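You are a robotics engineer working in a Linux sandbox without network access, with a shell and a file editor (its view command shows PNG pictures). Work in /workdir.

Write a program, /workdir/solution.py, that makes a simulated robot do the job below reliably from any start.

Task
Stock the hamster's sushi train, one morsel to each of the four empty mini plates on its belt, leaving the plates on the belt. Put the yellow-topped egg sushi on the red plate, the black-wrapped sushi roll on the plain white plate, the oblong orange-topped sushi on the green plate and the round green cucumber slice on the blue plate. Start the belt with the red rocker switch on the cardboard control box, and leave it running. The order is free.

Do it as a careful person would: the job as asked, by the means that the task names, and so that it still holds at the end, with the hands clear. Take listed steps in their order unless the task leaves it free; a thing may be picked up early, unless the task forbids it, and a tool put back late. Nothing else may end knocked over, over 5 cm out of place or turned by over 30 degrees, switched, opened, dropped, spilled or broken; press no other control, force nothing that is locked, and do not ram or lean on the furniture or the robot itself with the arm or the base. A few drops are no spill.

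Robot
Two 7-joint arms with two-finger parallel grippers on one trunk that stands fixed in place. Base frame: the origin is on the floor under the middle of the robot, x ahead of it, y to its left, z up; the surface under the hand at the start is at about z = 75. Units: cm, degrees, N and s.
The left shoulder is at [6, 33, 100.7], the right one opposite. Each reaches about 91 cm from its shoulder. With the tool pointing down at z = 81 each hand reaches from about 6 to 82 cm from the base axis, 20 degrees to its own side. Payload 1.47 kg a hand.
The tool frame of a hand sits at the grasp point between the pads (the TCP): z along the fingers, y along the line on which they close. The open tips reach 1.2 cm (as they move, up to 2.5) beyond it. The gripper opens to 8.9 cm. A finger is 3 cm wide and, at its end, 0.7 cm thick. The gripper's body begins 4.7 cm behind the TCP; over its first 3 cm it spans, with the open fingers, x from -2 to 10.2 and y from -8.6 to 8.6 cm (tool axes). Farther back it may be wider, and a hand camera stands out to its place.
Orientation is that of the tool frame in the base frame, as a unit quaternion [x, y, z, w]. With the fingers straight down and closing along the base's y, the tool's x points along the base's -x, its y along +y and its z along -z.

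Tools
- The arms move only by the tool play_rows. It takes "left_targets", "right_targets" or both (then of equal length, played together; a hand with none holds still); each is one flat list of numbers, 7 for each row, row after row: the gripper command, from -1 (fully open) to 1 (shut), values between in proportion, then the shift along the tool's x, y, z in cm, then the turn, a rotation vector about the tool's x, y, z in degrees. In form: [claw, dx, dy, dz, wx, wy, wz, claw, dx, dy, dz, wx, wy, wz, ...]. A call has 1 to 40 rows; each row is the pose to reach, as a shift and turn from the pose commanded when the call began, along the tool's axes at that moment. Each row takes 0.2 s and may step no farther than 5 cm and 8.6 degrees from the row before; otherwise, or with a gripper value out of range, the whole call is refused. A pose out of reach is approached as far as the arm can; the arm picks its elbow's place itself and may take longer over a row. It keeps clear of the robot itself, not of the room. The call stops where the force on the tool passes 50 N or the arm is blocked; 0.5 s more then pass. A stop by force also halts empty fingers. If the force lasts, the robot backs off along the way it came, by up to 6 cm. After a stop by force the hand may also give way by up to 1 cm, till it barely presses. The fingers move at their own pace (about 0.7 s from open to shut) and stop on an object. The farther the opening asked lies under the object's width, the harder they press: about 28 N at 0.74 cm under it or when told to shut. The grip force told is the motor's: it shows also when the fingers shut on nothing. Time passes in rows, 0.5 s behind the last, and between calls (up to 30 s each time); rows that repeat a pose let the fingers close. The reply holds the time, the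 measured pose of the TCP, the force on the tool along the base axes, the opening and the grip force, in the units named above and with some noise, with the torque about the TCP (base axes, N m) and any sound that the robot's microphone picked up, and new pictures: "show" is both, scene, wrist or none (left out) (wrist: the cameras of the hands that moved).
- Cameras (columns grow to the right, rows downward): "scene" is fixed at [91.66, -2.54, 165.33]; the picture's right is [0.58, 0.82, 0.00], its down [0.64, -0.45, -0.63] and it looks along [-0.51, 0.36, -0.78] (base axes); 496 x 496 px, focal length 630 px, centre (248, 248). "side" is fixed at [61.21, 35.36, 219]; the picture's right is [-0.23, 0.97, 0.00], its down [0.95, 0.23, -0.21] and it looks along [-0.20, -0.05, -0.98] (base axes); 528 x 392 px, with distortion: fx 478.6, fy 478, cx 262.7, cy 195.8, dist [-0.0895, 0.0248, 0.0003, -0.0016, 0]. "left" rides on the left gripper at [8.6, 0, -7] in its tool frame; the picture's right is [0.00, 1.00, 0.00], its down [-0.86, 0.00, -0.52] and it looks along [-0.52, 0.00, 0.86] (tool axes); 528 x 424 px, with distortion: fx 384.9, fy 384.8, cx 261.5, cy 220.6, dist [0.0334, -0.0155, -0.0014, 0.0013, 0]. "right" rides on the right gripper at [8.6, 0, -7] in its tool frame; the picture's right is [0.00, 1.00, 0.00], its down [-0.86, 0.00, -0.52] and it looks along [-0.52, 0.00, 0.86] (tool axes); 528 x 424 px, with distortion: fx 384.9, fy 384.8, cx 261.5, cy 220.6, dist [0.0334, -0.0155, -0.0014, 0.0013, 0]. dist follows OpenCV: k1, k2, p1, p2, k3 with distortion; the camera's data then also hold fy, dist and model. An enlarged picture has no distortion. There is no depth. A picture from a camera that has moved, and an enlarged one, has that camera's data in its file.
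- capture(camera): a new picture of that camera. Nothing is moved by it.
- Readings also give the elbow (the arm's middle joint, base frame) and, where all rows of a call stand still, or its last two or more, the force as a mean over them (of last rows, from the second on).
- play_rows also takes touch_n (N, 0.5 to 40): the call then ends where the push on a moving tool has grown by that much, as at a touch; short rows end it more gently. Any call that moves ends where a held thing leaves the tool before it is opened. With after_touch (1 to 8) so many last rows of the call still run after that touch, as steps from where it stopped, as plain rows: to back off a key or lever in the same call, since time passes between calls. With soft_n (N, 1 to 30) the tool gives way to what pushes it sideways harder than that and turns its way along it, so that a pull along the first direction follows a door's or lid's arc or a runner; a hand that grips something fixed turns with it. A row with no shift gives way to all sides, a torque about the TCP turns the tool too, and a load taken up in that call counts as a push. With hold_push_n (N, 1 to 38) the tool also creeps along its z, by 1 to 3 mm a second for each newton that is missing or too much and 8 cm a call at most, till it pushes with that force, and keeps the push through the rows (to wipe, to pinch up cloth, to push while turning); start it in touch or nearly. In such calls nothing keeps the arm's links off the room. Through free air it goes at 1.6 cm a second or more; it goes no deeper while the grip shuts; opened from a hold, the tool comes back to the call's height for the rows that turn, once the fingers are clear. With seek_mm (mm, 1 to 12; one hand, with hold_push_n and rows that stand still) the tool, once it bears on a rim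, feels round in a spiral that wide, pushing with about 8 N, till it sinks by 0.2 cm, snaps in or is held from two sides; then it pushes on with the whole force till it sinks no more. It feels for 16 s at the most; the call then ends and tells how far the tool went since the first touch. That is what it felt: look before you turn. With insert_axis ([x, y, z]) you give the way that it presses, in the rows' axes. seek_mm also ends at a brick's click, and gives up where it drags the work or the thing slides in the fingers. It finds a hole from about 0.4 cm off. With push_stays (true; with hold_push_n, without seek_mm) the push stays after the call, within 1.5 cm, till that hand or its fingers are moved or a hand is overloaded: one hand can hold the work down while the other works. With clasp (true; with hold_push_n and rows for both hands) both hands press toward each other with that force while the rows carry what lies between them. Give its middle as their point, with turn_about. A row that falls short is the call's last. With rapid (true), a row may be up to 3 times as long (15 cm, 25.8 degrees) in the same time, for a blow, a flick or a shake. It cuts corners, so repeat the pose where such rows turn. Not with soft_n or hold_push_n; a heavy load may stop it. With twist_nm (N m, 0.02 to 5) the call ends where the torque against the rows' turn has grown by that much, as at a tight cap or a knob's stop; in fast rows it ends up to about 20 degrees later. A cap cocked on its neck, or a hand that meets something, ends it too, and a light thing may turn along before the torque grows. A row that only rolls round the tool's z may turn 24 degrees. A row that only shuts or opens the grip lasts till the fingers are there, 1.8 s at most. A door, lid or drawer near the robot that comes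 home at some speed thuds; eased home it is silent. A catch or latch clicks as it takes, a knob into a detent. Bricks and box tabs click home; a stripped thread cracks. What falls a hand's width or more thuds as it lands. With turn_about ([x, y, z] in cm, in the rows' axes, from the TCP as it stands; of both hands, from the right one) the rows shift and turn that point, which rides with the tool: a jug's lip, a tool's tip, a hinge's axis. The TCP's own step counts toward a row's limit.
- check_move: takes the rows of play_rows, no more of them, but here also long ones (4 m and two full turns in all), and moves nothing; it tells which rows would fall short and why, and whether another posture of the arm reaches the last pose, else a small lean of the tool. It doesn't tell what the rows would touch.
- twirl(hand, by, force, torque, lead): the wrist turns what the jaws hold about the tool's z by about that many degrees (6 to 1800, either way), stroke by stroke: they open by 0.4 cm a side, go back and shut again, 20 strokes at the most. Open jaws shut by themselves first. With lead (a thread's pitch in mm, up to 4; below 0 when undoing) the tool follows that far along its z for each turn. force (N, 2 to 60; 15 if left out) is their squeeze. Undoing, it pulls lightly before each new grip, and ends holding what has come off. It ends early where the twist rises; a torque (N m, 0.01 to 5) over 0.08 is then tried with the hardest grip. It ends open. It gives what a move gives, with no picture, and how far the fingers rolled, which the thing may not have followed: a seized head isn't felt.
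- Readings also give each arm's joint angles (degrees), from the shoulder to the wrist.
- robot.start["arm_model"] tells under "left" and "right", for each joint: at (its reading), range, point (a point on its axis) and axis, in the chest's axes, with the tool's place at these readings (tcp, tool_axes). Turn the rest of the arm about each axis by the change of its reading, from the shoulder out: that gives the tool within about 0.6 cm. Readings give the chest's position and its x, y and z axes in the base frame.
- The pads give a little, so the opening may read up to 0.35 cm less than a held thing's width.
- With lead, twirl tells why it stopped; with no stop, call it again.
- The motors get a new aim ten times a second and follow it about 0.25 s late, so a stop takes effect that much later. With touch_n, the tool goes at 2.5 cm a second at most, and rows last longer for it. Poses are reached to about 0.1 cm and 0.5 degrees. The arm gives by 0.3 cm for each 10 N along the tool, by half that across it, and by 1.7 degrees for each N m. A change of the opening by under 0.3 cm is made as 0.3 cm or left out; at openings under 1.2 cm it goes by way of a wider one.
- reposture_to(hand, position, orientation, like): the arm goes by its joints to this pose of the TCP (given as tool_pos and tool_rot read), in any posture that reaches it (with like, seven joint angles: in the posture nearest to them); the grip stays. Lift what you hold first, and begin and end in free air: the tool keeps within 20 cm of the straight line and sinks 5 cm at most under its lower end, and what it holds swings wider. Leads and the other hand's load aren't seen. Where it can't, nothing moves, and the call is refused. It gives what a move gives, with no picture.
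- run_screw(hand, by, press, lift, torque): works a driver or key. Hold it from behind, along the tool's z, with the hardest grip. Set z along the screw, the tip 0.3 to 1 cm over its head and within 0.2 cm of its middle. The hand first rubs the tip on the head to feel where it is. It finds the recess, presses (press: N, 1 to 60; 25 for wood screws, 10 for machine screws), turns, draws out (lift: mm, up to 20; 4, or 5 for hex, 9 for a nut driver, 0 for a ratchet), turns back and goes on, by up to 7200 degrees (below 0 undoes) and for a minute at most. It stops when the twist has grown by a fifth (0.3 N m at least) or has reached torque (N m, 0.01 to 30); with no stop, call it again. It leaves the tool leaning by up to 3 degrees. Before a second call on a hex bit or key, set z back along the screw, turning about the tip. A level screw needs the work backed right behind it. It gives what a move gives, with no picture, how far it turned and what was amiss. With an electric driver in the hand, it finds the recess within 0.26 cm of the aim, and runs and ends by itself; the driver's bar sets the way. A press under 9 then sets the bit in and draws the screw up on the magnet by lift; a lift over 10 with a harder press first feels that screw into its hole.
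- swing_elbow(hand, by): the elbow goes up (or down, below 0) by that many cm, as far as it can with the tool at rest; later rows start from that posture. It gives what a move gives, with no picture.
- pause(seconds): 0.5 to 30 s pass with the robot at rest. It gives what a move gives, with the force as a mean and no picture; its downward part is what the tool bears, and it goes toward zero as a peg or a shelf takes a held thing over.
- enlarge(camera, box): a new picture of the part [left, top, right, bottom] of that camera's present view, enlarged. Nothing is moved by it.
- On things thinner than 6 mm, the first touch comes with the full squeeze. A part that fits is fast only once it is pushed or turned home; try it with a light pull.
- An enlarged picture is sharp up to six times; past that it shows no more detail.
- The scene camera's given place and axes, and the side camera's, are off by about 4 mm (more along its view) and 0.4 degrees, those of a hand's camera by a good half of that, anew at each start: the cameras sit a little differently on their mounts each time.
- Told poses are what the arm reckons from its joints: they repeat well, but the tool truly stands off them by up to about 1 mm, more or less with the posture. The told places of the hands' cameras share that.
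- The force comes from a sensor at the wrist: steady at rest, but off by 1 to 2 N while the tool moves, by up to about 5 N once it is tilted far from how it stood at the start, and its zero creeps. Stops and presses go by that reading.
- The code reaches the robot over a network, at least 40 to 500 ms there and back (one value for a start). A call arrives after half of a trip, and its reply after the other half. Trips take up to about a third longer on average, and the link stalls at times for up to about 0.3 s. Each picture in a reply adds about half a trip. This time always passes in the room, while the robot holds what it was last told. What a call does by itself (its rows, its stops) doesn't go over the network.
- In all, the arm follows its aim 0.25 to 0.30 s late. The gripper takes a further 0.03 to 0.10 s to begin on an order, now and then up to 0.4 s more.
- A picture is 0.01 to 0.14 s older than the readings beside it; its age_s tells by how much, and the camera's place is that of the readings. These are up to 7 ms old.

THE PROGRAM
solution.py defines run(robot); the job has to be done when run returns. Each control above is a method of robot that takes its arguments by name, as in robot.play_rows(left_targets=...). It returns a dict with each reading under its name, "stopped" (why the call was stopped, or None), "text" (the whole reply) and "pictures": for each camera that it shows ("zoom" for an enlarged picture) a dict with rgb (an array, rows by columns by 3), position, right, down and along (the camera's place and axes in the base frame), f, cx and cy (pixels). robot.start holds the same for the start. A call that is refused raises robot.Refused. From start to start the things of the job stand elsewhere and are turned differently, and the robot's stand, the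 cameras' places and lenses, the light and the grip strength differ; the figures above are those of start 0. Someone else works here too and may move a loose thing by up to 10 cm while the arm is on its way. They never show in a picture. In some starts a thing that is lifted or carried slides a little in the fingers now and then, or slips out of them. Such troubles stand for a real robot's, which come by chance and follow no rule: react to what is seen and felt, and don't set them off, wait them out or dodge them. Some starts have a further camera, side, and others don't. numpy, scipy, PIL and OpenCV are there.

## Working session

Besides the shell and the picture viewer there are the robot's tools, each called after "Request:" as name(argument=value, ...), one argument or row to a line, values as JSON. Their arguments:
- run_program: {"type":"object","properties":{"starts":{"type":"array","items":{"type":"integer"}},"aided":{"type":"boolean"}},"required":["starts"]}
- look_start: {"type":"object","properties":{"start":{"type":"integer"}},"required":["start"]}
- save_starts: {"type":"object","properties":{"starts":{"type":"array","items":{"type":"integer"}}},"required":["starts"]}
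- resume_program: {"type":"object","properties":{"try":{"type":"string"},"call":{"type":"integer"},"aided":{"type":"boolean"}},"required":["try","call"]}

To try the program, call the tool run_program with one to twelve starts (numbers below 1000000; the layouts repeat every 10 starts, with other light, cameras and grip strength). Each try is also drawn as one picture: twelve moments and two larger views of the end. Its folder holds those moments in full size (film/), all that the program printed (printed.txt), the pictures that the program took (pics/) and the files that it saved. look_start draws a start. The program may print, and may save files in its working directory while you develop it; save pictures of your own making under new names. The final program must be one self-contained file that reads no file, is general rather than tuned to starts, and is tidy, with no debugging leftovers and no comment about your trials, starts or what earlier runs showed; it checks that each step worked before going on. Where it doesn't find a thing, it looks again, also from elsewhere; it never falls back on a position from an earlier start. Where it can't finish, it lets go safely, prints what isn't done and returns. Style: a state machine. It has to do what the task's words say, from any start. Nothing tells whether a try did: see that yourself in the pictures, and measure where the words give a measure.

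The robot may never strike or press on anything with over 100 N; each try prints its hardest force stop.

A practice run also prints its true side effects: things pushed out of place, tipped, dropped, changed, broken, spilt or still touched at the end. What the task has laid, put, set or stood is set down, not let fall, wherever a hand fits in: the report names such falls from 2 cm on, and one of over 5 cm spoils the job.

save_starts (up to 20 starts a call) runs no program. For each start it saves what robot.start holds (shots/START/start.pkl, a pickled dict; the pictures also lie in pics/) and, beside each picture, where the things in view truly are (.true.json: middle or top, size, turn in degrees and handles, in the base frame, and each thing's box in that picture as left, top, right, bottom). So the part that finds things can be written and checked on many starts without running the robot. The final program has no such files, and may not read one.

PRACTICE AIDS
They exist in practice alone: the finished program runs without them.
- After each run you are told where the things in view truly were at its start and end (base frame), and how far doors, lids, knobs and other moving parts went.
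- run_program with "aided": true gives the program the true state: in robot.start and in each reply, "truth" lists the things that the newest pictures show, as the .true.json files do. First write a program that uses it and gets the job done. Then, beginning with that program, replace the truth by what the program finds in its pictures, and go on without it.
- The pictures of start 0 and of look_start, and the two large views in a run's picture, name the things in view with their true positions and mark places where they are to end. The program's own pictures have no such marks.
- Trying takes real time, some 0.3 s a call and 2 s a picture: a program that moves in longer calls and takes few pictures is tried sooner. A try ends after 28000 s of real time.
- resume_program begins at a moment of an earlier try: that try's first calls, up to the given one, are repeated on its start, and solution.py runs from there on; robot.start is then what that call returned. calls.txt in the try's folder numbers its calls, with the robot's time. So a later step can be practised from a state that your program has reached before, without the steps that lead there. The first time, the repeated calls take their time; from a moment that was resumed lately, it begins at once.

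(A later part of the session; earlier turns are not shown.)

```bash
cd /workdir; cat > summ.py <<'E'
import pickle,json,glob
for i in range(20):
    s=pickle.load(open(f'shots/{i}/start.pkl','rb'))
    T={}
    for f in glob.glob(f'shots/{i}/pics/*.true.json'):
        for t in json.load(open(f))['things']: T[t['name']]=t
    print(i,list(s['pictures']),'L',s['left_tool_pos'],s['left_tool_rot'],'R',s['right_tool_pos'],'chest',s['chest position'], 'scene',s['pictures']['scene']['position'], s['pictures']['left']['rgb'].shape, s['pictures']['left']['f'])
    if i<11:
      for n,t in T.items():
        print('    ',n,t['centre'],t.get('size'),t.get('yaw'),t.get('axis',''),t.get('now',''))
E
python3 summ.py; python3 -c "import cv2,scipy,numpy;print(cv2.__version__,scipy.__version__,numpy.__version__)"
```

```text
0 ['scene', 'right', 'left', 'side'] L [36.43, 52.75, 108.48] [0.0, 1.0, 0.0, 0.0] R [46.13, 3.33, 103.79] chest [0.01, -0.01, 100.7] scene [ 91.66  -2.54 165.33] (424, 528, 3) 384.9
     egg mini sushi [39.6, 50.0, 75.5] [2.1, 1.1, 1.1] -78.0  
     red mini plate [64.7, 42.1, 80.8] [2.7, 2.6, 0.4] -82.0  
     mini sushi roll [32.6, 47.1, 75.5] [1.4, 1.4, 1.1] 54.0  
     white mini plate [64.8, 48.5, 80.8] [3.5, 3.3, 0.4] -90.0  
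     carrot mini sushi [46.4, 59.9, 75.5] [2.1, 1.1, 1.1] -41.0  
     green mini plate [65.0, 53.0, 80.8] [3.1, 2.9, 0.4] -90.0  
     cucumber slice [26.6, 5.0, 75.2] [1.9, 1.9, 0.5] 130.0  
     blue mini plate [70.4, 37.1, 80.8] [3.1, 2.9, 0.4] -167.0  
     belt switch [56.2, 21.8, 79.8] None None [0.0, 1.0, 0.0] -11.0
     direction lever [55.5, 11.0, 81.4] None None [0.0, 1.0, 0.0] -24.0
     lantern switch [56.2, 7.0, 79.8] None None [0.0, 1.0, 0.0] -11.0
     lap reset button [61.4, 8.4, 81.4] None None [1.0, 0.0, 0.0] -0.0
     speed dial [56.2, 16.3, 80.2] None None [0.0, 0.0, -1.0] 0.0
     water dish [55.0, -2.0, 76.5] [7.2, 7.0, 2.9] -90.0  
     lid [68.0, -16.0, 96.0] [3.2, 3.2, 1.3] -90.0  
     sponge [55.0, -13.0, 76.6] None None  
1 ['scene', 'right', 'left', 'side'] L [39.32, 50.64, 109.48] [-0.001, 1.0, 0.001, 0.0] R [46.07, 4.2, 100.87] chest [0.02, 0.01, 100.7] scene [ 96.83 -16.05 149.97] (424, 528, 3) 384.9
     egg mini sushi [67.8, 38.0, 75.5] [2.1, 1.1, 1.1] 134.0  
     red mini plate [70.9, 62.7, 80.8] [2.7, 2.6, 0.4] -166.0  
     mini sushi roll [35.4, 41.5, 75.5] [1.4, 1.4, 1.1] 166.0  
     white mini plate [68.1, 66.0, 80.8] [3.5, 3.3, 0.4] -45.0  
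     carrot mini sushi [46.9, 42.2, 75.5] [2.1, 1.1, 1.1] 11.0  
     green mini plate [65.1, 69.3, 80.8] [3.1, 2.9, 0.4] -45.0  
     cucumber slice [69.2, 18.9, 75.2] [1.9, 1.9, 0.5] -3.0  
     blue mini plate [78.9, 60.8, 80.8] [3.1, 2.9, 0.4] -45.0  
     belt switch [80.8, 41.0, 79.8] None None [-0.71, 0.71, 0.0] -11.0
     cardboard mini stool [58.8, 66.5, 77.0] [3.3, 3.3, 3.5] -43.0  
     chequered mini plate [62.3, 71.6, 80.8] [2.8, 2.6, 0.4] -25.0  
     white mini saucer [62.3, 65.8, 75.7] [2.0, 1.9, 0.3] -45.0  
     cardboard mini crate [65.3, 62.5, 76.3] [2.8, 2.2, 1.5] -9.0  
     broccoli floret [45.4, 80.1, 76.6] [1.9, 1.4, 1.2] -53.0  
2 ['scene', 'right', 'left', 'side'] L [42.79, 42.69, 101.83] [0.0, 1.0, 0.0, 0.0] R [46.29, -0.6, 107.18] chest [-0.01, 0.0, 100.7] scene [101.08 -48.7  169.55] (424, 528, 3) 384.9
     egg mini sushi [51.8, 14.4, 75.5] [2.1, 1.1, 1.1] -123.0  
     red mini plate [74.7, 32.1, 80.8] [2.7, 2.6, 0.4] -82.0  
     mini sushi roll [37.9, 35.0, 75.5] [1.4, 1.4, 1.1] -83.0  
     white mini plate [74.8, 38.6, 80.8] [3.5, 3.3, 0.4] -90.0  
     carrot mini sushi [35.6, 26.0, 75.5] [2.1, 1.1, 1.1] 81.0  
     green mini plate [75.0, 43.0, 80.8] [3.1, 2.9, 0.4] -90.0  
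     cucumber slice [53.7, 8.1, 75.2] [1.9, 1.9, 0.5] -126.0  
     blue mini plate [78.8, 27.2, 80.8] [3.1, 2.9, 0.4] -90.0  
     belt switch [66.2, 11.8, 79.8] None None [0.0, 1.0, 0.0] -11.0
     direction lever [65.4, 1.1, 81.4] None None [0.0, 1.0, 0.0] -24.0
     lantern switch [66.2, -3.0, 79.8] None None [0.0, 1.0, 0.0] -11.0
     speed dial [66.2, 6.3, 80.2] None None [0.0, 0.0, -1.0] 0.0
     lap reset button [71.4, -1.6, 81.4] None None [1.0, 0.0, 0.0] -0.0
     cardboard mini stool [68.6, 45.4, 77.0] [3.3, 3.3, 3.5] -88.0  
     cardboard mini crate [70.4, 38.0, 76.3] [2.8, 2.2, 1.5] -54.0  
     water dish [65.0, -12.0, 76.5] [7.2, 7.0, 2.9] -90.0  
3 ['scene', 'right', 'left', 'side'] L [51.2, 22.39, 100.16] [0.0, 1.0, 0.0, 0.001] R [42.48, -18.38, 107.06] chest [0.01, 0.01, 100.69] scene [  9.26 -96.65 159.03] (424, 528, 3) 384.9
     egg mini sushi [36.5, -7.8, 75.5] [2.1, 1.1, 1.1] -140.0  
     red mini plate [75.0, -4.4, 80.8] [2.7, 2.6, 0.4] 8.0  
     mini sushi roll [48.2, 13.6, 75.5] [1.4, 1.4, 1.1] -73.0  
     white mini plate [74.8, -1.5, 80.8] [3.5, 3.3, 0.4] -90.0  
     carrot mini sushi [36.0, 15.8, 75.5] [2.1, 1.1, 1.1] -128.0  
     green mini plate [75.0, 3.0, 80.8] [3.1, 2.9, 0.4] -90.0  
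     cucumber slice [35.1, -15.3, 75.2] [1.9, 1.9, 0.5] -147.0  
     blue mini plate [78.8, -12.8, 80.8] [3.1, 2.9, 0.4] -90.0  
     belt switch [66.2, -28.2, 79.8] None None [0.0, 1.0, 0.0] -11.0
     food tray [66.2, 29.2, 76.1] [15.0, 10.0, 1.1] -90.0  
     broccoli floret [69.2, 31.0, 76.6] [1.8, 1.9, 1.3] -89.0  
     cardboard mini stool [68.6, 5.4, 77.0] [3.3, 3.3, 3.5] -88.0  
     chequered mini plate [74.7, 6.6, 80.8] [2.8, 2.6, 0.4] -70.0  
     mini bowl [78.9, 13.8, 81.3] [2.6, 2.5, 1.4] -90.0  
     food pellet [62.6, 47.0, 76.8] [1.5, 1.2, 1.1] -87.0  
4 ['scene', 'right', 'left', 'side'] L [6.89, 73.09, 102.39] [0.001, 1.0, 0.002, 0.001] R [45.91, 6.01, 99.75] chest [0.0, -0.0, 100.71] scene [ 99.31   6.48 157.08] (424, 528, 3) 384.9
     egg mini sushi [24.0, 46.8, 75.5] [2.1, 1.1, 1.1] 57.0  
     red mini plate [75.2, 47.2, 80.8] [2.7, 2.6, 0.4] -104.0  
     mini sushi roll [25.1, 41.6, 75.5] [1.4, 1.4, 1.1] -110.0  
     white mini plate [64.8, 48.5, 80.8] [3.5, 3.3, 0.4] -90.0  
     carrot mini sushi [43.7, 26.8, 75.5] [2.1, 1.1, 1.1] 74.0  
     green mini plate [65.0, 53.0, 80.8] [3.1, 2.9, 0.4] -90.0  
     cucumber slice [46.3, 44.7, 75.2] [1.9, 1.9, 0.5] 128.0  
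     blue mini plate [68.8, 37.2, 80.8] [3.1, 2.9, 0.4] -90.0  
     belt switch [56.2, 21.8, 79.8] None None [0.0, 1.0, 0.0] -11.0
     direction lever [55.5, 11.0, 81.4] None None [0.0, 1.0, 0.0] -24.0
     lantern switch [56.2, 7.0, 79.8] None None [0.0, 1.0, 0.0] -11.0
     lap reset button [61.4, 8.4, 81.4] None None [1.0, 0.0, 0.0] -0.0
     speed dial [56.2, 16.3, 80.2] None None [0.0, 0.0, -1.0] 0.0
     water dish [55.0, -2.0, 76.5] [7.2, 7.0, 2.9] -90.0  
     sponge [55.0, -13.0, 76.6] None None  
     dusting brush [73.0, 15.2, 83.1] [2.0, 2.0, 15.0] -91.0  
5 ['scene', 'right', 'left', 'side'] L [37.63, 50.15, 107.54] [0.0, 1.0, 0.0, 0.0] R [46.26, 1.88, 105.56] chest [-0.0, 0.0, 100.7] scene [107.97  20.4  152.56] (424, 528, 3) 384.9
     egg mini sushi [43.7, 21.6, 75.5] [2.1, 1.1, 1.1] -17.0  
     red mini plate [79.7, 37.1, 80.8] [2.7, 2.6, 0.4] -82.0  
     mini sushi roll [41.8, 29.8, 75.5] [1.4, 1.4, 1.1] 67.0  
     white mini plate [79.8, 43.5, 80.8] [3.5, 3.3, 0.4] -90.0  
     carrot mini sushi [48.0, 39.6, 75.5] [2.1, 1.1, 1.1] 114.0  
     green mini plate [80.0, 48.0, 80.8] [3.1, 2.9, 0.4] -90.0  
     cucumber slice [54.0, 35.9, 75.2] [1.9, 1.9, 0.5] -100.0  
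     blue mini plate [83.8, 32.2, 80.8] [3.1, 2.9, 0.4] -90.0  
     belt switch [71.2, 16.8, 79.8] None None [0.0, 1.0, 0.0] -11.0
     direction lever [70.4, 6.0, 81.4] None None [0.0, 1.0, 0.0] -24.0
     lantern switch [71.2, 2.0, 79.8] None None [0.0, 1.0, 0.0] -11.0
     speed dial [71.2, 11.3, 80.2] None None [0.0, 0.0, -1.0] 0.0
     lap reset button [76.4, 3.4, 81.4] None None [1.0, 0.0, 0.0] -0.0
     water dish [70.0, -7.0, 76.5] [7.2, 7.0, 2.9] -90.0  
     sponge [70.0, -18.0, 76.6] None None  
     lid [83.0, -21.0, 96.0] [3.2, 3.2, 1.3] -90.0  
6 ['scene', 'right', 'left', 'side'] L [45.24, 9.59, 101.18] [0.0, 1.0, 0.0, -0.001] R [45.11, -29.27, 103.75] chest [-0.0, 0.0, 100.7] scene [ 77.18 -63.7  148.42] (424, 528, 3) 384.9
     egg mini sushi [36.3, -2.4, 75.5] [2.1, 1.1, 1.1] -85.0  
     red mini plate [69.7, -2.9, 80.8] [2.7, 2.6, 0.4] -82.0  
     mini sushi roll [35.4, -16.9, 75.5] [1.4, 1.4, 1.1] 173.0  
     white mini plate [69.8, 3.5, 80.8] [3.5, 3.3, 0.4] -90.0  
     carrot mini sushi [46.9, -2.5, 75.5] [2.1, 1.1, 1.1] -5.0  
     green mini plate [70.0, 8.0, 80.8] [3.1, 2.9, 0.4] -90.0  
     cucumber slice [51.9, -37.5, 75.2] [1.9, 1.9, 0.5] -21.0  
     blue mini plate [73.8, -7.8, 80.8] [3.1, 2.9, 0.4] -90.0  
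     belt switch [61.2, -23.2, 79.8] None None [0.0, 1.0, 0.0] -11.0
     direction lever [60.4, -34.0, 81.4] None None [0.0, 1.0, 0.0] -24.0
     speed dial [61.2, -28.7, 80.2] None None [0.0, 0.0, -1.0] 0.0
     lantern switch [61.2, -38.0, 79.8] None None [0.0, 1.0, 0.0] -11.0
     cardboard mini stool [63.6, 10.4, 77.0] [3.3, 3.3, 3.5] -88.0  
     lap reset button [66.4, -36.6, 81.4] None None [1.0, 0.0, 0.0] -0.0
     dried chicken shred [69.7, 11.6, 80.9] [1.8, 0.8, 0.3] -42.0  
     chequered mini plate [69.7, 11.6, 80.8] [2.8, 2.6, 0.4] -70.0  
7 ['scene', 'right', 'left', 'side'] L [42.07, 41.38, 105.7] [-0.001, 1.0, -0.001, 0.0] R [53.55, -3.04, 99.36] chest [-0.0, 0.01, 100.7] scene [ 47.05  33.44 213.03] (424, 528, 3) 384.9
     egg mini sushi [43.9, -2.8, 75.5] [2.1, 1.1, 1.1] -63.0  
     red mini plate [69.7, 27.1, 80.8] [2.7, 2.6, 0.4] -82.0  
     mini sushi roll [38.9, 15.0, 75.5] [1.4, 1.4, 1.1] 53.0  
     white mini plate [69.8, 33.5, 80.8] [3.5, 3.3, 0.4] -90.0  
     carrot mini sushi [44.5, 51.5, 75.5] [2.1, 1.1, 1.1] -18.0  
     green mini plate [70.0, 38.0, 80.8] [3.1, 2.9, 0.4] -90.0  
     cucumber slice [44.3, 23.8, 75.2] [1.9, 1.9, 0.5] -67.0  
     blue mini plate [73.8, 22.2, 80.8] [3.1, 2.9, 0.4] -90.0  
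     belt switch [61.2, 6.8, 79.8] None None [0.0, 1.0, 0.0] -11.0
     direction lever [60.4, -4.0, 81.4] None None [0.0, 1.0, 0.0] -24.0
     speed dial [61.2, 1.3, 80.2] None None [0.0, 0.0, -1.0] 0.0
     lantern switch [61.2, -8.0, 79.8] None None [0.0, 1.0, 0.0] -11.0
     lap reset button [66.4, -6.6, 81.4] None None [1.0, 0.0, 0.0] -0.0
     water dish [60.0, -17.0, 76.5] [7.2, 7.0, 2.9] -90.0  
     dusting brush [78.0, 0.2, 83.1] [2.0, 2.0, 15.0] -91.0  
     brush pot [78.0, 2.0, 79.3] [6.0, 5.8, 8.5] -90.0  
8 ['scene', 'right', 'left', 'side'] L [35.12, 53.61, 109.62] [-0.001, 1.0, 0.0, 0.0] R [46.18, 2.91, 103.44] chest [0.01, 0.0, 100.71] scene [ 83.68 -16.57 148.6 ] (424, 528, 3) 384.9
     egg mini sushi [50.8, 49.4, 75.5] [2.1, 1.1, 1.1] 82.0  
     red mini plate [66.7, 60.6, 80.8] [2.7, 2.6, 0.4] -123.0  
     mini sushi roll [50.9, 44.3, 75.5] [1.4, 1.4, 1.1] -130.0  
     white mini plate [61.0, 66.1, 80.8] [3.5, 3.3, 0.4] -45.0  
     carrot mini sushi [30.8, 38.8, 75.5] [2.1, 1.1, 1.1] -165.0  
     green mini plate [58.0, 69.3, 80.8] [3.1, 2.9, 0.4] -45.0  
     cucumber slice [48.9, 23.2, 75.2] [1.9, 1.9, 0.5] 161.0  
     blue mini plate [71.8, 60.8, 80.8] [3.1, 2.9, 0.4] -45.0  
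     belt switch [73.8, 41.0, 79.8] None None [-0.71, 0.71, 0.0] -11.0
     cardboard mini stool [51.7, 66.5, 77.0] [3.3, 3.3, 3.5] -43.0  
     dried chicken shred [55.2, 71.7, 80.9] [1.8, 0.8, 0.3] 3.0  
     chequered mini plate [55.2, 71.7, 80.8] [2.8, 2.6, 0.4] -25.0  
     white mini saucer [55.2, 65.9, 75.7] [2.0, 1.9, 0.3] -45.0  
     cardboard mini crate [58.2, 62.5, 76.3] [2.8, 2.2, 1.5] -9.0  
     broccoli floret [38.3, 80.1, 76.6] [1.9, 1.4, 1.2] -53.0  
     mini bowl [53.1, 79.7, 81.3] [2.6, 2.5, 1.4] -45.0  
9 ['scene', 'right', 'left', 'side'] L [34.94, 47.51, 104.91] [0.0, 1.0, 0.0, 0.0] R [50.31, -1.13, 101.93] chest [-0.0, 0.01, 100.7] scene [ 75.72  17.69 174.61] (424, 528, 3) 384.9
     egg mini sushi [44.9, 40.8, 75.5] [2.1, 1.1, 1.1] -93.0  
     red mini plate [70.0, 29.8, 80.8] [2.7, 2.6, 0.4] 38.0  
     mini sushi roll [33.9, 40.5, 75.5] [1.4, 1.4, 1.1] 175.0  
     white mini plate [69.8, 33.6, 80.8] [3.5, 3.3, 0.4] -90.0  
     carrot mini sushi [45.3, 56.9, 75.5] [2.1, 1.1, 1.1] 147.0  
     green mini plate [70.0, 38.0, 80.8] [3.1, 2.9, 0.4] -90.0  
     cucumber slice [47.4, -8.2, 75.2] [1.9, 1.9, 0.5] -125.0  
     blue mini plate [73.8, 22.2, 80.8] [3.1, 2.9, 0.4] -90.0  
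     belt switch [61.2, 6.8, 79.8] None None [0.0, 1.0, 0.0] -11.0
     direction lever [60.4, -3.9, 81.4] None None [0.0, 1.0, 0.0] -24.0
     speed dial [61.2, 1.3, 80.2] None None [0.0, 0.0, -1.0] 0.0
     lantern switch [61.2, -8.0, 79.8] None None [0.0, 1.0, 0.0] -11.0
     lap reset button [66.4, -6.6, 81.4] None None [1.0, 0.0, 0.0] -0.0
     water dish [60.0, -17.0, 76.5] [7.2, 7.0, 2.9] -90.0  
     dusting brush [78.0, 0.2, 83.1] [2.0, 2.0, 15.0] -91.0  
     brush pot [78.0, 2.0, 79.3] [6.0, 5.8, 8.5] -90.0  
10 ['scene', 'right', 'left', 'side'] L [39.81, 50.2, 106.62] [0.0, 1.0, 0.0, 0.0] R [38.75, 5.72, 108.8] chest [0.01, 0.04, 100.69] scene [ 98.07  24.05 165.77] (424, 528, 3) 384.9
     egg mini sushi [39.6, 50.0, 75.5] [2.1, 1.1, 1.1] -78.0  
     red mini plate [64.7, 42.1, 80.8] [2.7, 2.6, 0.4] -82.0  
     mini sushi roll [32.6, 47.1, 75.5] [1.4, 1.4, 1.1] 54.0  
     white mini plate [64.8, 48.5, 80.8] [3.5, 3.3, 0.4] -90.0  
     carrot mini sushi [46.4, 59.9, 75.5] [2.1, 1.1, 1.1] -41.0  
     green mini plate [65.0, 53.0, 80.8] [3.1, 2.9, 0.4] -90.0  
     cucumber slice [26.6, 5.0, 75.2] [1.9, 1.9, 0.5] 130.0  
     blue mini plate [70.4, 37.1, 80.8] [3.1, 2.9, 0.4] -167.0  
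     belt switch [56.2, 21.8, 79.8] None None [0.0, 1.0, 0.0] -11.0
     direction lever [55.5, 11.0, 81.4] None None [0.0, 1.0, 0.0] -24.0
     lantern switch [56.2, 7.0, 79.8] None None [0.0, 1.0, 0.0] -11.0
     speed dial [56.2, 16.3, 80.2] None None [0.0, 0.0, -1.0] 0.0
     cardboard mini stool [58.6, 55.4, 77.0] [3.3, 3.3, 3.5] -88.0  
     lap reset button [61.4, 8.4, 81.4] None None [1.0, 0.0, 0.0] -0.0
     dried chicken shred [64.7, 56.6, 80.9] [1.8, 0.8, 0.3] -42.0  
     chequered mini plate [64.7, 56.6, 80.8] [2.8, 2.6, 0.4] -70.0  
11 ['scene', 'right', 'left', 'side'] L [37.82, 51.74, 109.6] [0.0, 1.0, 0.0, 0.0] R [45.74, 6.59, 100.3] chest [0.01, 0.02, 100.71] scene [124.93  25.41 143.6 ] (424, 528, 3) 384.9
12 ['scene', 'right', 'left', 'side'] L [48.18, 43.27, 108.58] [0.001, 1.0, 0.001, -0.001] R [46.17, 3.26, 100.35] chest [-0.01, 0.0, 100.69] scene [ 93.05   5.19 158.74] (424, 528, 3) 384.9
13 ['scene', 'right', 'left', 'side'] L [43.46, 15.81, 102.26] [0.0, 1.0, 0.0, 0.0] R [53.66, -21.66, 98.58] chest [0.0, 0.0, 100.71] scene [101.68  -6.88 158.26] (424, 528, 3) 384.9
14 ['scene', 'right', 'left', 'side'] L [6.78, 73.03, 109.6] [0.0, 1.0, -0.001, 0.0] R [38.47, 7.25, 106.2] chest [0.03, 0.01, 100.7] scene [ 72.65  -9.37 167.56] (424, 528, 3) 384.9
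15 ['scene', 'right', 'left', 'side'] L [37.23, 52.21, 109.57] [-0.003, 1.0, 0.002, 0.001] R [46.23, 2.2, 102.32] chest [-0.0, 0.0, 100.72] scene [ 92.16 -17.3  148.05] (424, 528, 3) 384.9
16 ['scene', 'right', 'left', 'side'] L [44.66, 12.15, 102.93] [0.0, 1.0, 0.001, 0.0] R [36.99, -27.78, 108.0] chest [0.01, -0.01, 100.71] scene [ 97.27 -45.58 143.59] (424, 528, 3) 384.9
17 ['scene', 'right', 'left', 'side'] L [40.71, 49.45, 103.54] [0.0, 1.0, 0.0, 0.0] R [46.17, -2.68, 104.43] chest [-0.0, 0.02, 100.69] scene [ 99.63  10.48 159.13] (424, 528, 3) 384.9
18 ['scene', 'right', 'left', 'side'] L [44.41, 46.18, 100.85] [-0.001, 1.0, -0.001, 0.0] R [38.97, 3.95, 108.46] chest [-0.02, -0.01, 100.69] scene [ 62.25 -25.95 146.45] (424, 528, 3) 384.9
19 ['scene', 'right', 'left', 'side'] L [32.26, 42.46, 100.6] [0.001, 1.0, 0.0, -0.001] R [46.3, 1.03, 100.54] chest [-0.02, -0.01, 100.7] scene [ 21.92   9.56 177.53] (424, 528, 3) 384.9
4.12.0 1.16.1 2.3.5
```

```bash
cd /workdir; mkdir -p v; cat > mont.py <<'E'
import pickle,numpy as np,cv2,sys
def tile(ims,cols,size=None):
    if size is None: size=(max(i.shape[1] for i in ims),max(i.shape[0] for i in ims))
    out=np.zeros((size[1]*((len(ims)+cols-1)//cols),size[0]*cols,3),np.uint8)
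    for k,i in enumerate(ims):
        r,c=divmod(k,cols); h=min(i.shape[0],size[1]); w=min(i.shape[1],size[0])
        out[r*size[1]:r*size[1]+h,c*size[0]:c*size[0]+w]=i[:h,:w]
    return out
if __name__=='__main__':
  for cam in ['scene','left','right','side']:
    for h in (0,1):
        ims=[]
        for i in range(h*10,h*10+10):
            s=pickle.load(open(f'shots/{i}/start.pkl','rb'))
            im=s['pictures'][cam]['rgb'][:,:,::-1].copy()
            cv2.putText(im,str(i),(5,25),0,0.9,(0,0,255),2)
            ims.append(im)
        cv2.imwrite(f'v/m_{cam}{h}.png',tile(ims,4))
E
python3 mont.py
```

```text
(no output)
```

View /workdir/v/m_scene0.png

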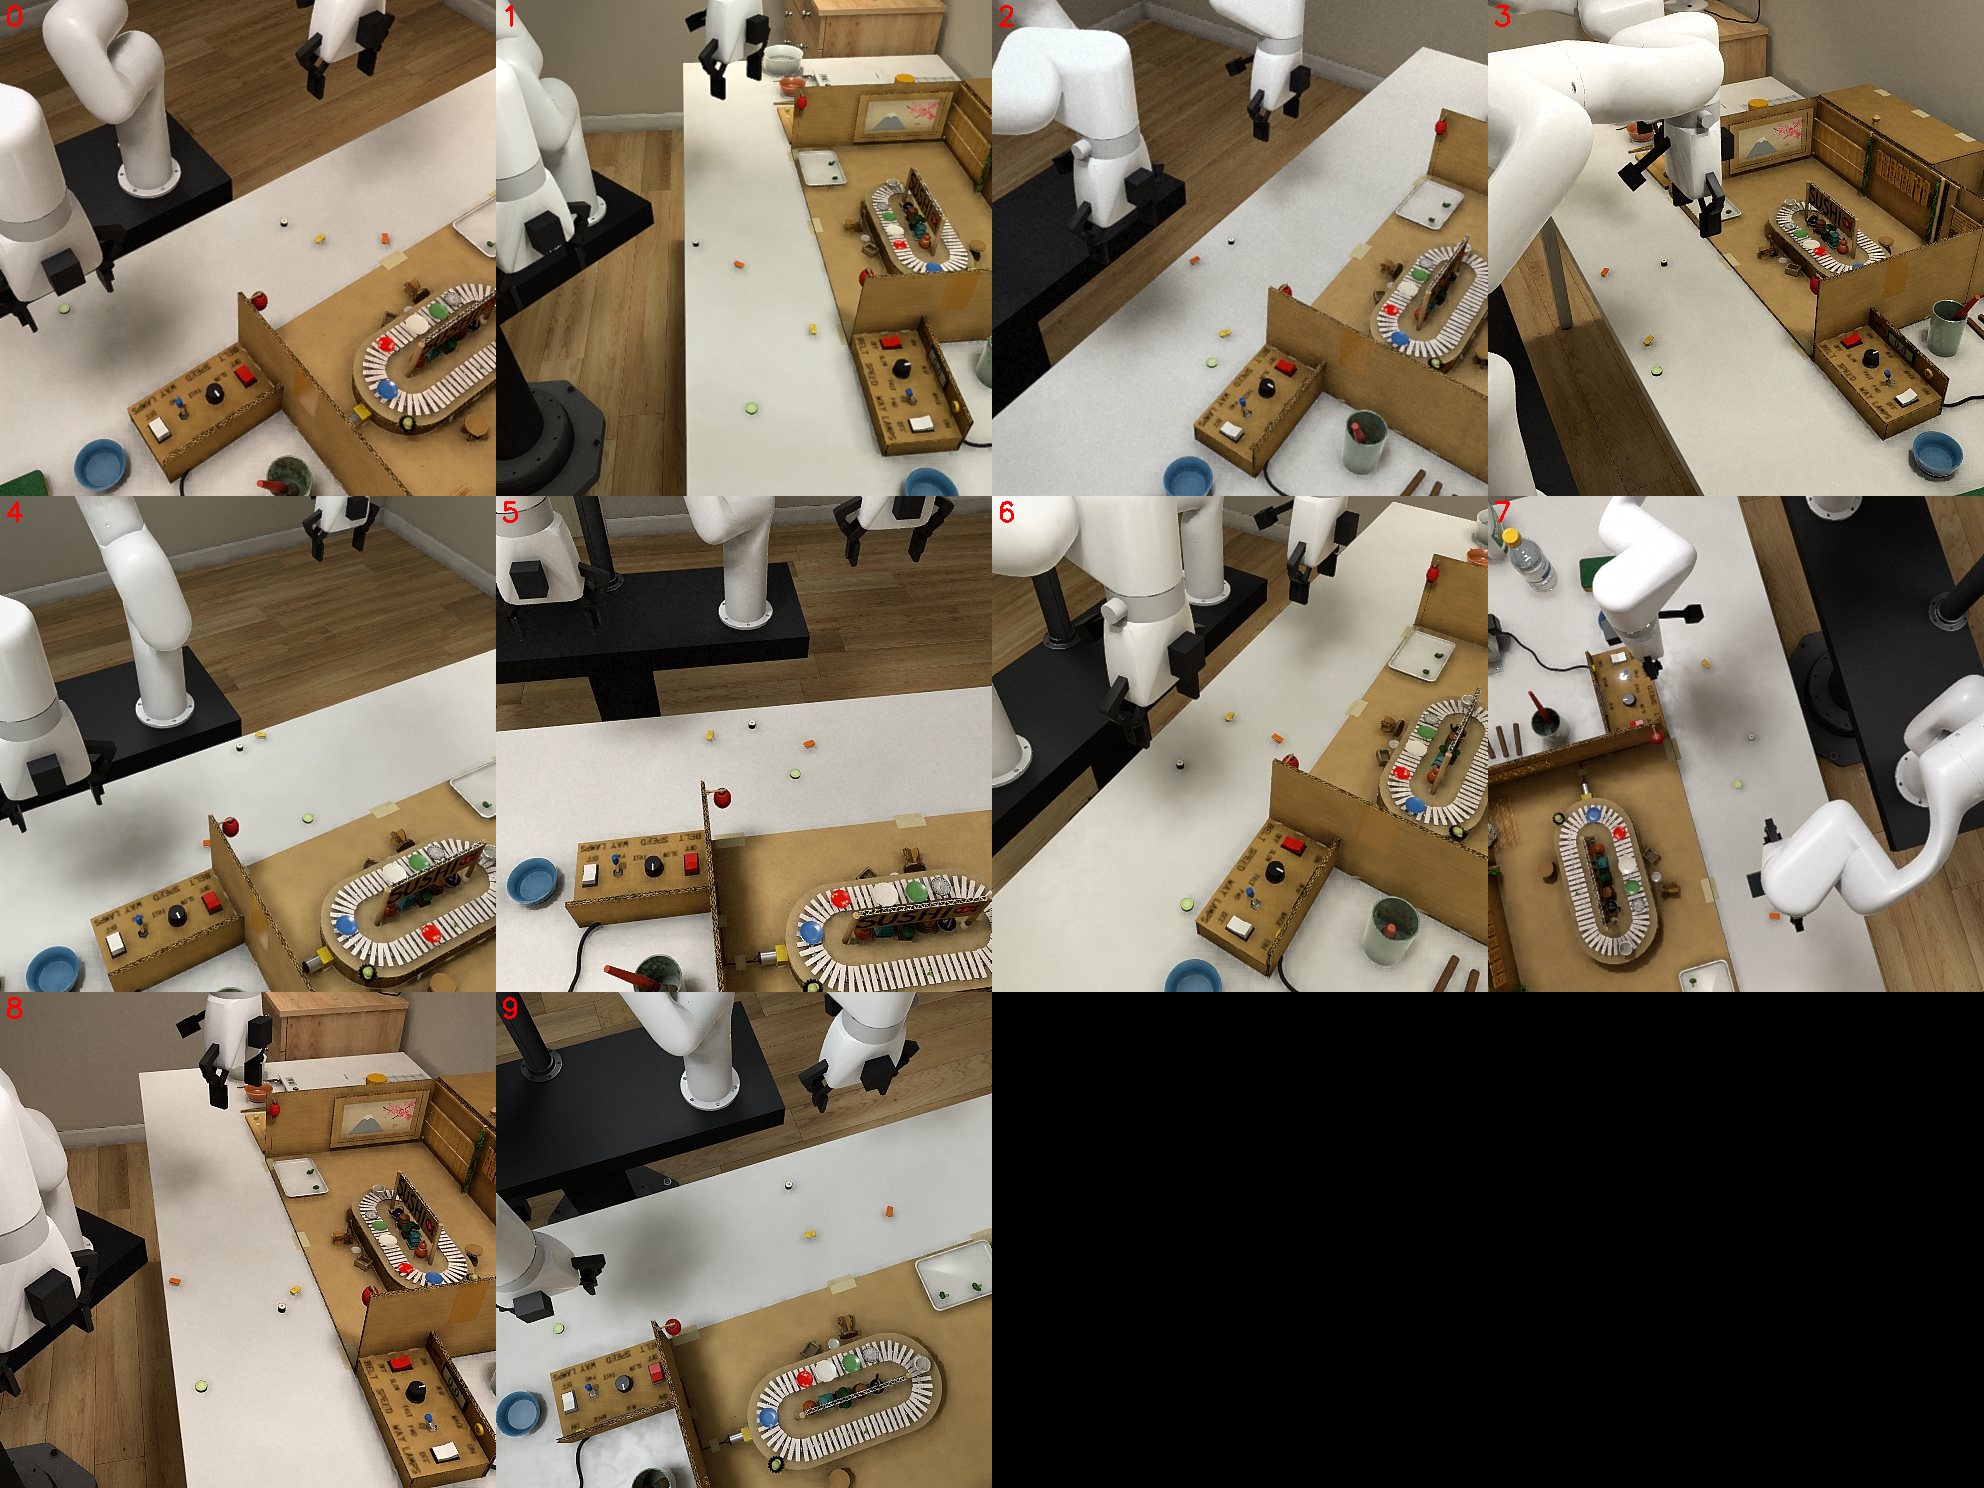

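View /workdir/v/m_left0.png

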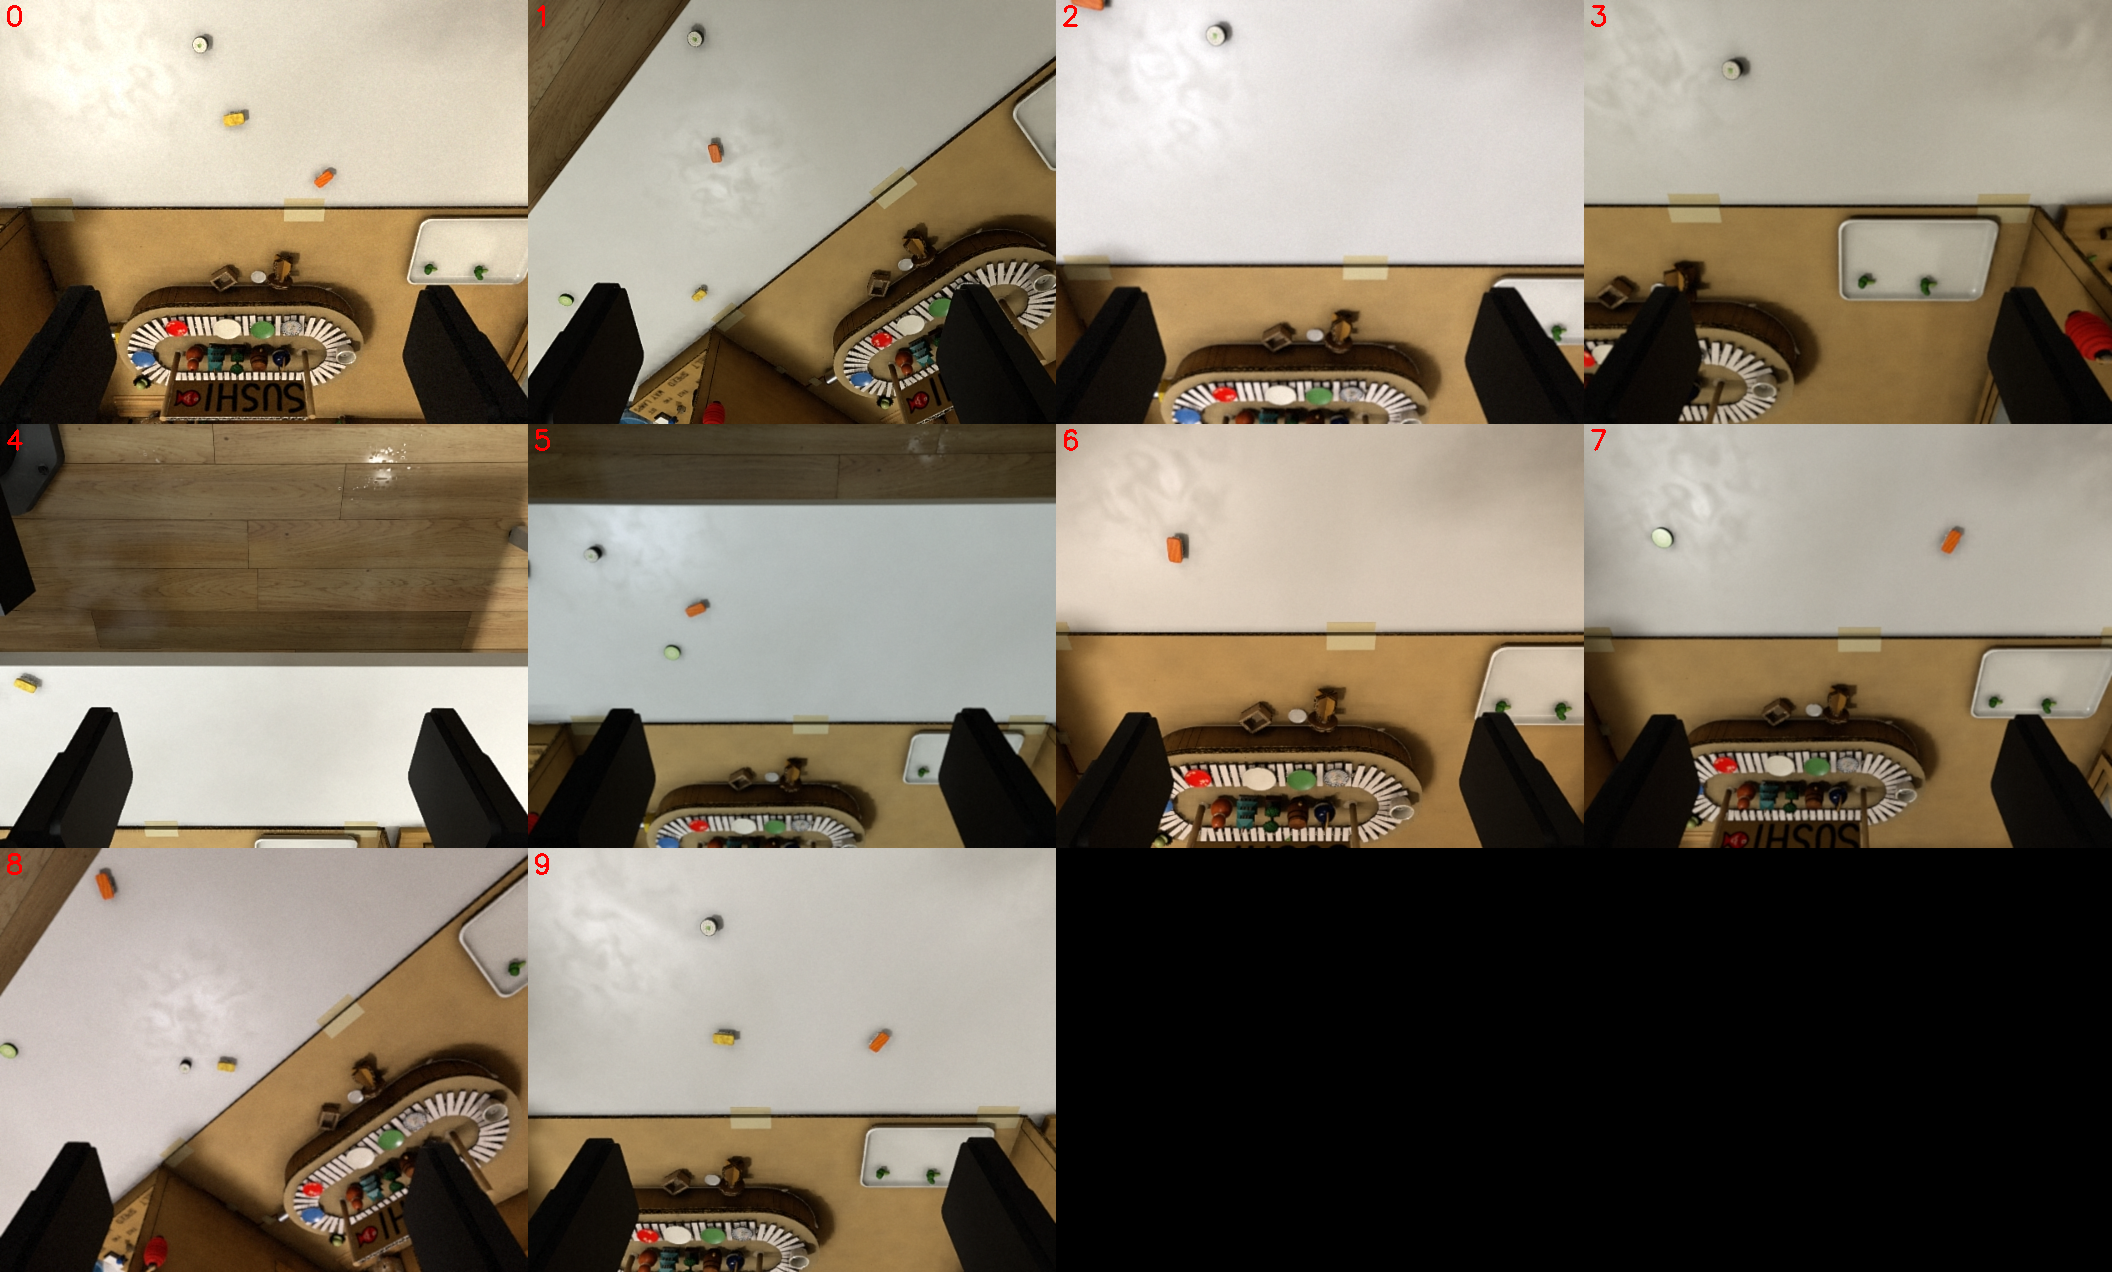

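View /workdir/v/m_side0.png

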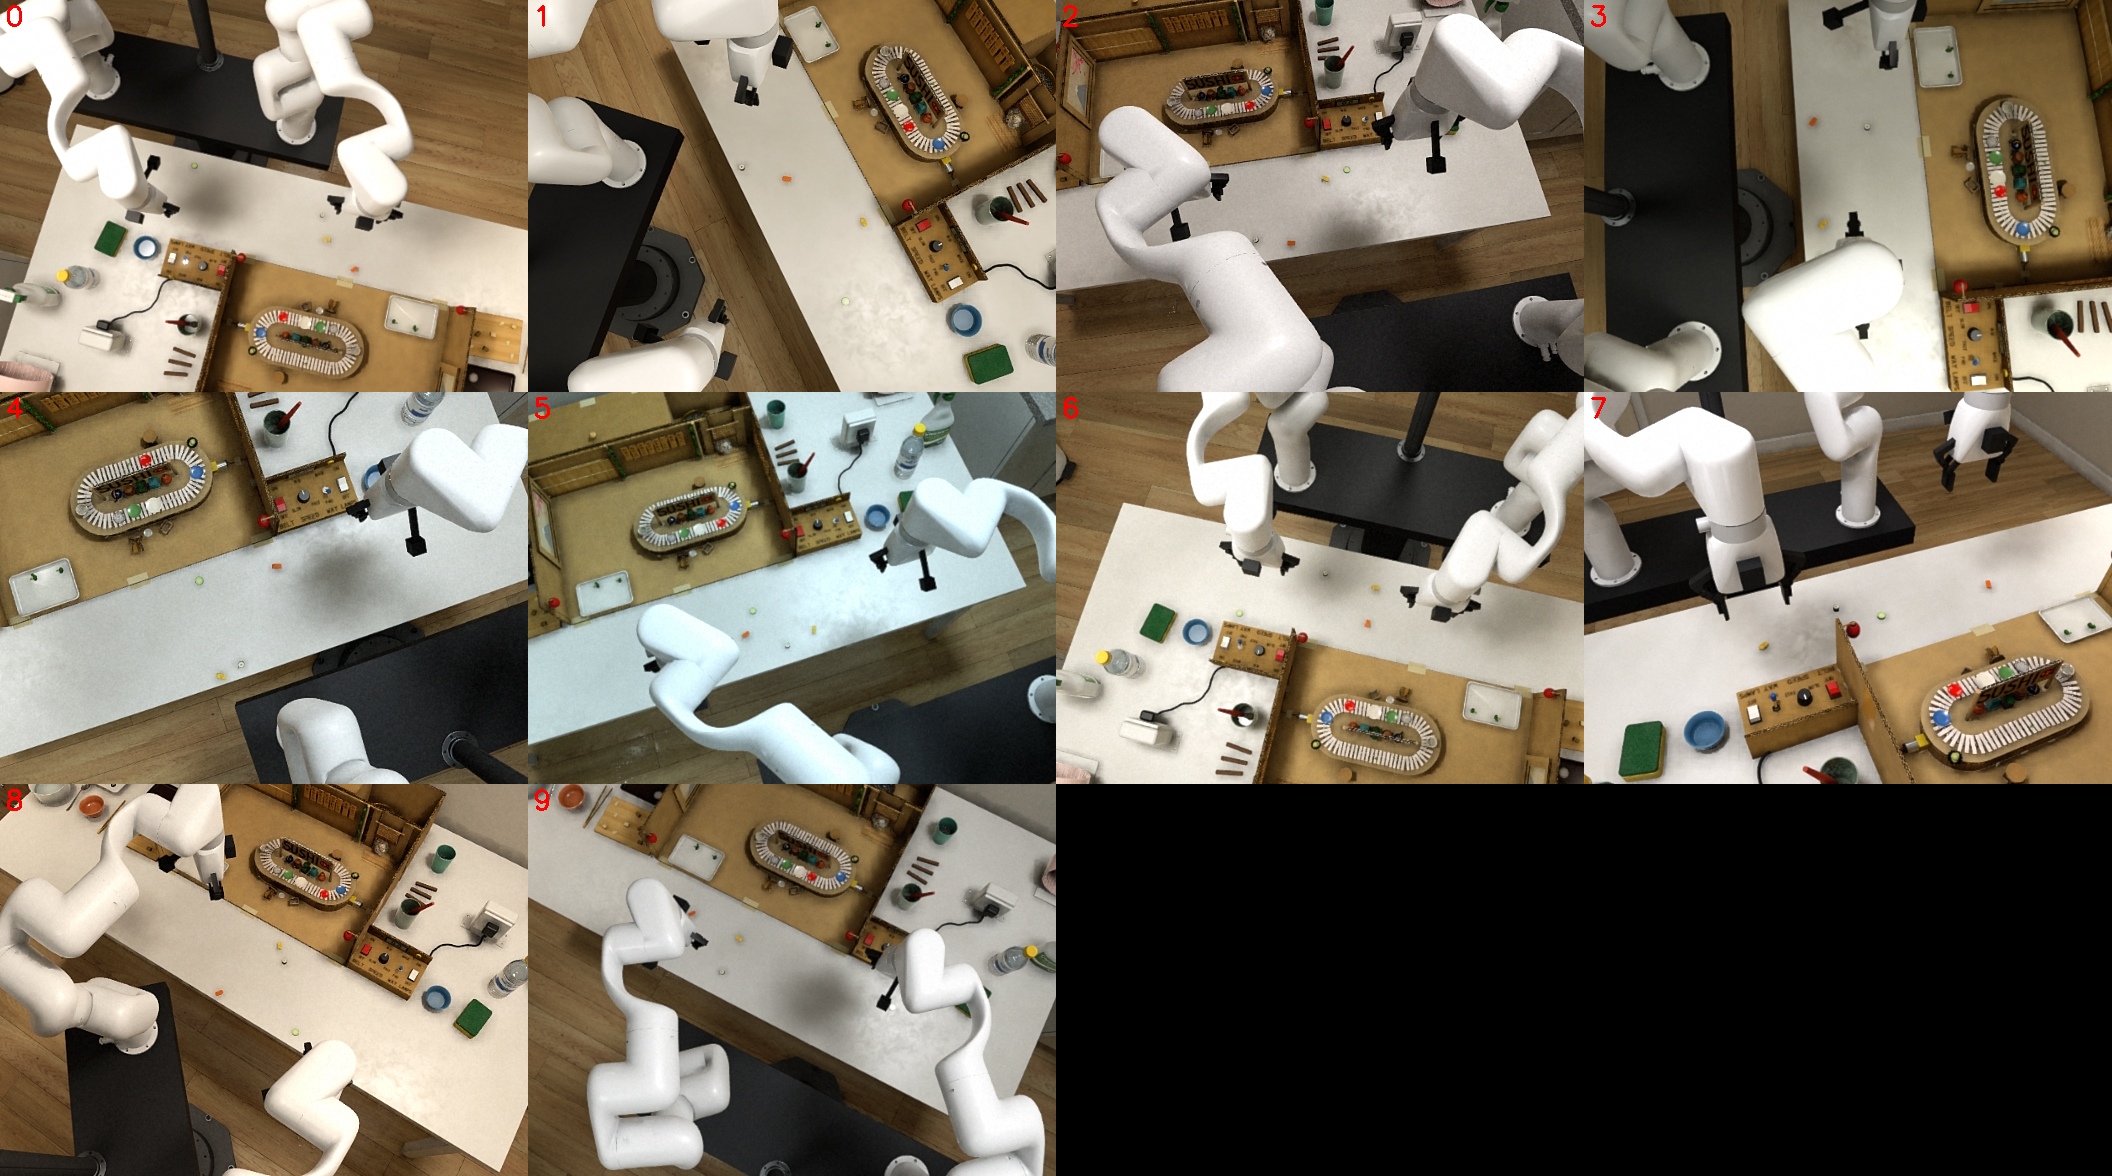

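```bash
cd /workdir; cat > devlib.py <<'E'
import numpy as np, cv2, pickle, math
from scipy.spatial.transform import Rotation as Rot

def tool_rot(heading, tilt=0.0):
    """heading: azimuth of the tool's -x; tilt: fingers lean toward the heading"""
    R0=np.array([[-1,0,0],[0,1,0],[0,0,-1.]])
    return Rot.from_euler('z',heading,degrees=True).as_matrix()@Rot.from_euler('y',-tilt,degrees=True).as_matrix()@R0
def claw(w): return float(np.clip(1-2*w/8.9,-1,1))
class Dev:
    def __init__(s,robot):
        s.r=robot; s.last=robot.start; s.cl={h:claw(robot.start[h+'_opening']) for h in('left','right')}; s.n=0
    def pose(s,h):
        return np.array(s.last[h+'_tool_pos']),Rot.from_quat(s.last[h+'_tool_rot']).as_matrix()
    def rows(s,h,p,R,step=4.0,turn=7.0,cl=None):
        p0,R0=s.pose(h)
        if R is None: R=R0
        d=R0.T@(np.array(p,float)-p0); w=Rot.from_matrix(R0.T@R).as_rotvec(degrees=True)
        n=int(max(1,math.ceil(np.linalg.norm(d)/step),math.ceil(np.linalg.norm(w)/turn)))
        if cl is None: cl=s.cl[h]
        return [[cl,*(d*k/n),*(w*k/n)] for k in range(1,n+1)]
    def play(s,h,rows,**kw):
        s.cl[h]=rows[-1][0]
        s.last=s.r.play_rows(**{h+'_targets':[float(x) for r in rows for x in r]},**kw)
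        if s.last['stopped']: print('STOP',s.last['stopped'])
        return s.last
    def go(s,h,p,R=None,step=4.0,cl=None,**kw):
        while True:
            rows=s.rows(h,p,R,step,cl=cl)
            if len(rows)<=40: return s.play(h,rows,**kw)
            o=s.play(h,rows[:40],**kw)
            if o['stopped']: return o
    def grip(s,h,w,**kw):
        return s.play(h,[[claw(w),0,0,0,0,0,0]]*2,**kw)
    def shot(s,cam,name,box=None):
        o=s.r.capture(camera=cam) if box is None else s.r.enlarge(camera=cam,box=box)
        p=o['pictures'][cam if box is None else 'zoom']
        p=dict(p); p['state']={k:v for k,v in s.last.items() if k not in('pictures','text','arm_model')}
        pickle.dump(p,open(name+'.pkl','wb'))
        return p
E
cat devlib.py > solution.py; cat >> solution.py <<'E'
def run(robot):
    d=Dev(robot); h='left'
    print([m for m in dir(robot) if not m.startswith('_')])
    o=d.go(h,[40,45,92],tool_rot(0)); print(o['text']); print(o.keys())
    for w in (8.9,6,4,3,2,1.4,1.0,0):
        o=d.grip(h,w); d.shot(h,f'g{w}'); print(w,o['left_opening'],o['left_grasp_force'],o['left_tool_pos'])
    d.shot('scene','sc0')
    d.shot('scene','sc1',[300,100,450,250])
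    print(robot.capture(camera='left')['text'])
    d.go(h,[35,35,80],tool_rot(0))
    for w in (0,1.1,1.9,3.0,5.0):
        d.grip(h,w)
        o=d.go(h,[35,35,76],None,step=0.2,touch_n=2)
        print('touch',w,o['left_opening'],o['left_tool_pos'],o['left_wrist_force'],o['stopped'])
        o=robot.pause(seconds=0.5); d.last=o
        print('   ',o['left_tool_pos'],o['left_wrist_force'])
        d.go(h,[35,35,78.5])
    d.grip(h,8.9)
    d.go(h,[40,45,105])
    views=[([50,50,100],0,30),([55,50,98],0,50),([52,35,100],20,45),([58,62,102],-45,45),([66,50,108],0,-10),([60,35,106],0,0),([58,20,106],0,0),([45,35,95],-60,45),([40,22,90],0,55)]
    for k,(p,hd,t) in enumerate(views):
        if k==6: d.go('right',[40,-25,108])
        o=d.go(h,p,tool_rot(hd,t)); print(k,o['left_tool_pos'],o['left_joint angles']); d.shot(h,f'v{k}')
    for w in (8.9,1.1):
        d.go(h,[40,40,100],tool_rot(0)); d.grip(h,w)
        d.go('right',[40,8,100],tool_rot(90,60)); d.shot('right',f'hand_a{w}')
        d.go(h,[40,40,100],tool_rot(80)); d.shot('right',f'hand_b{w}')
E
```

```text
(no output)
```

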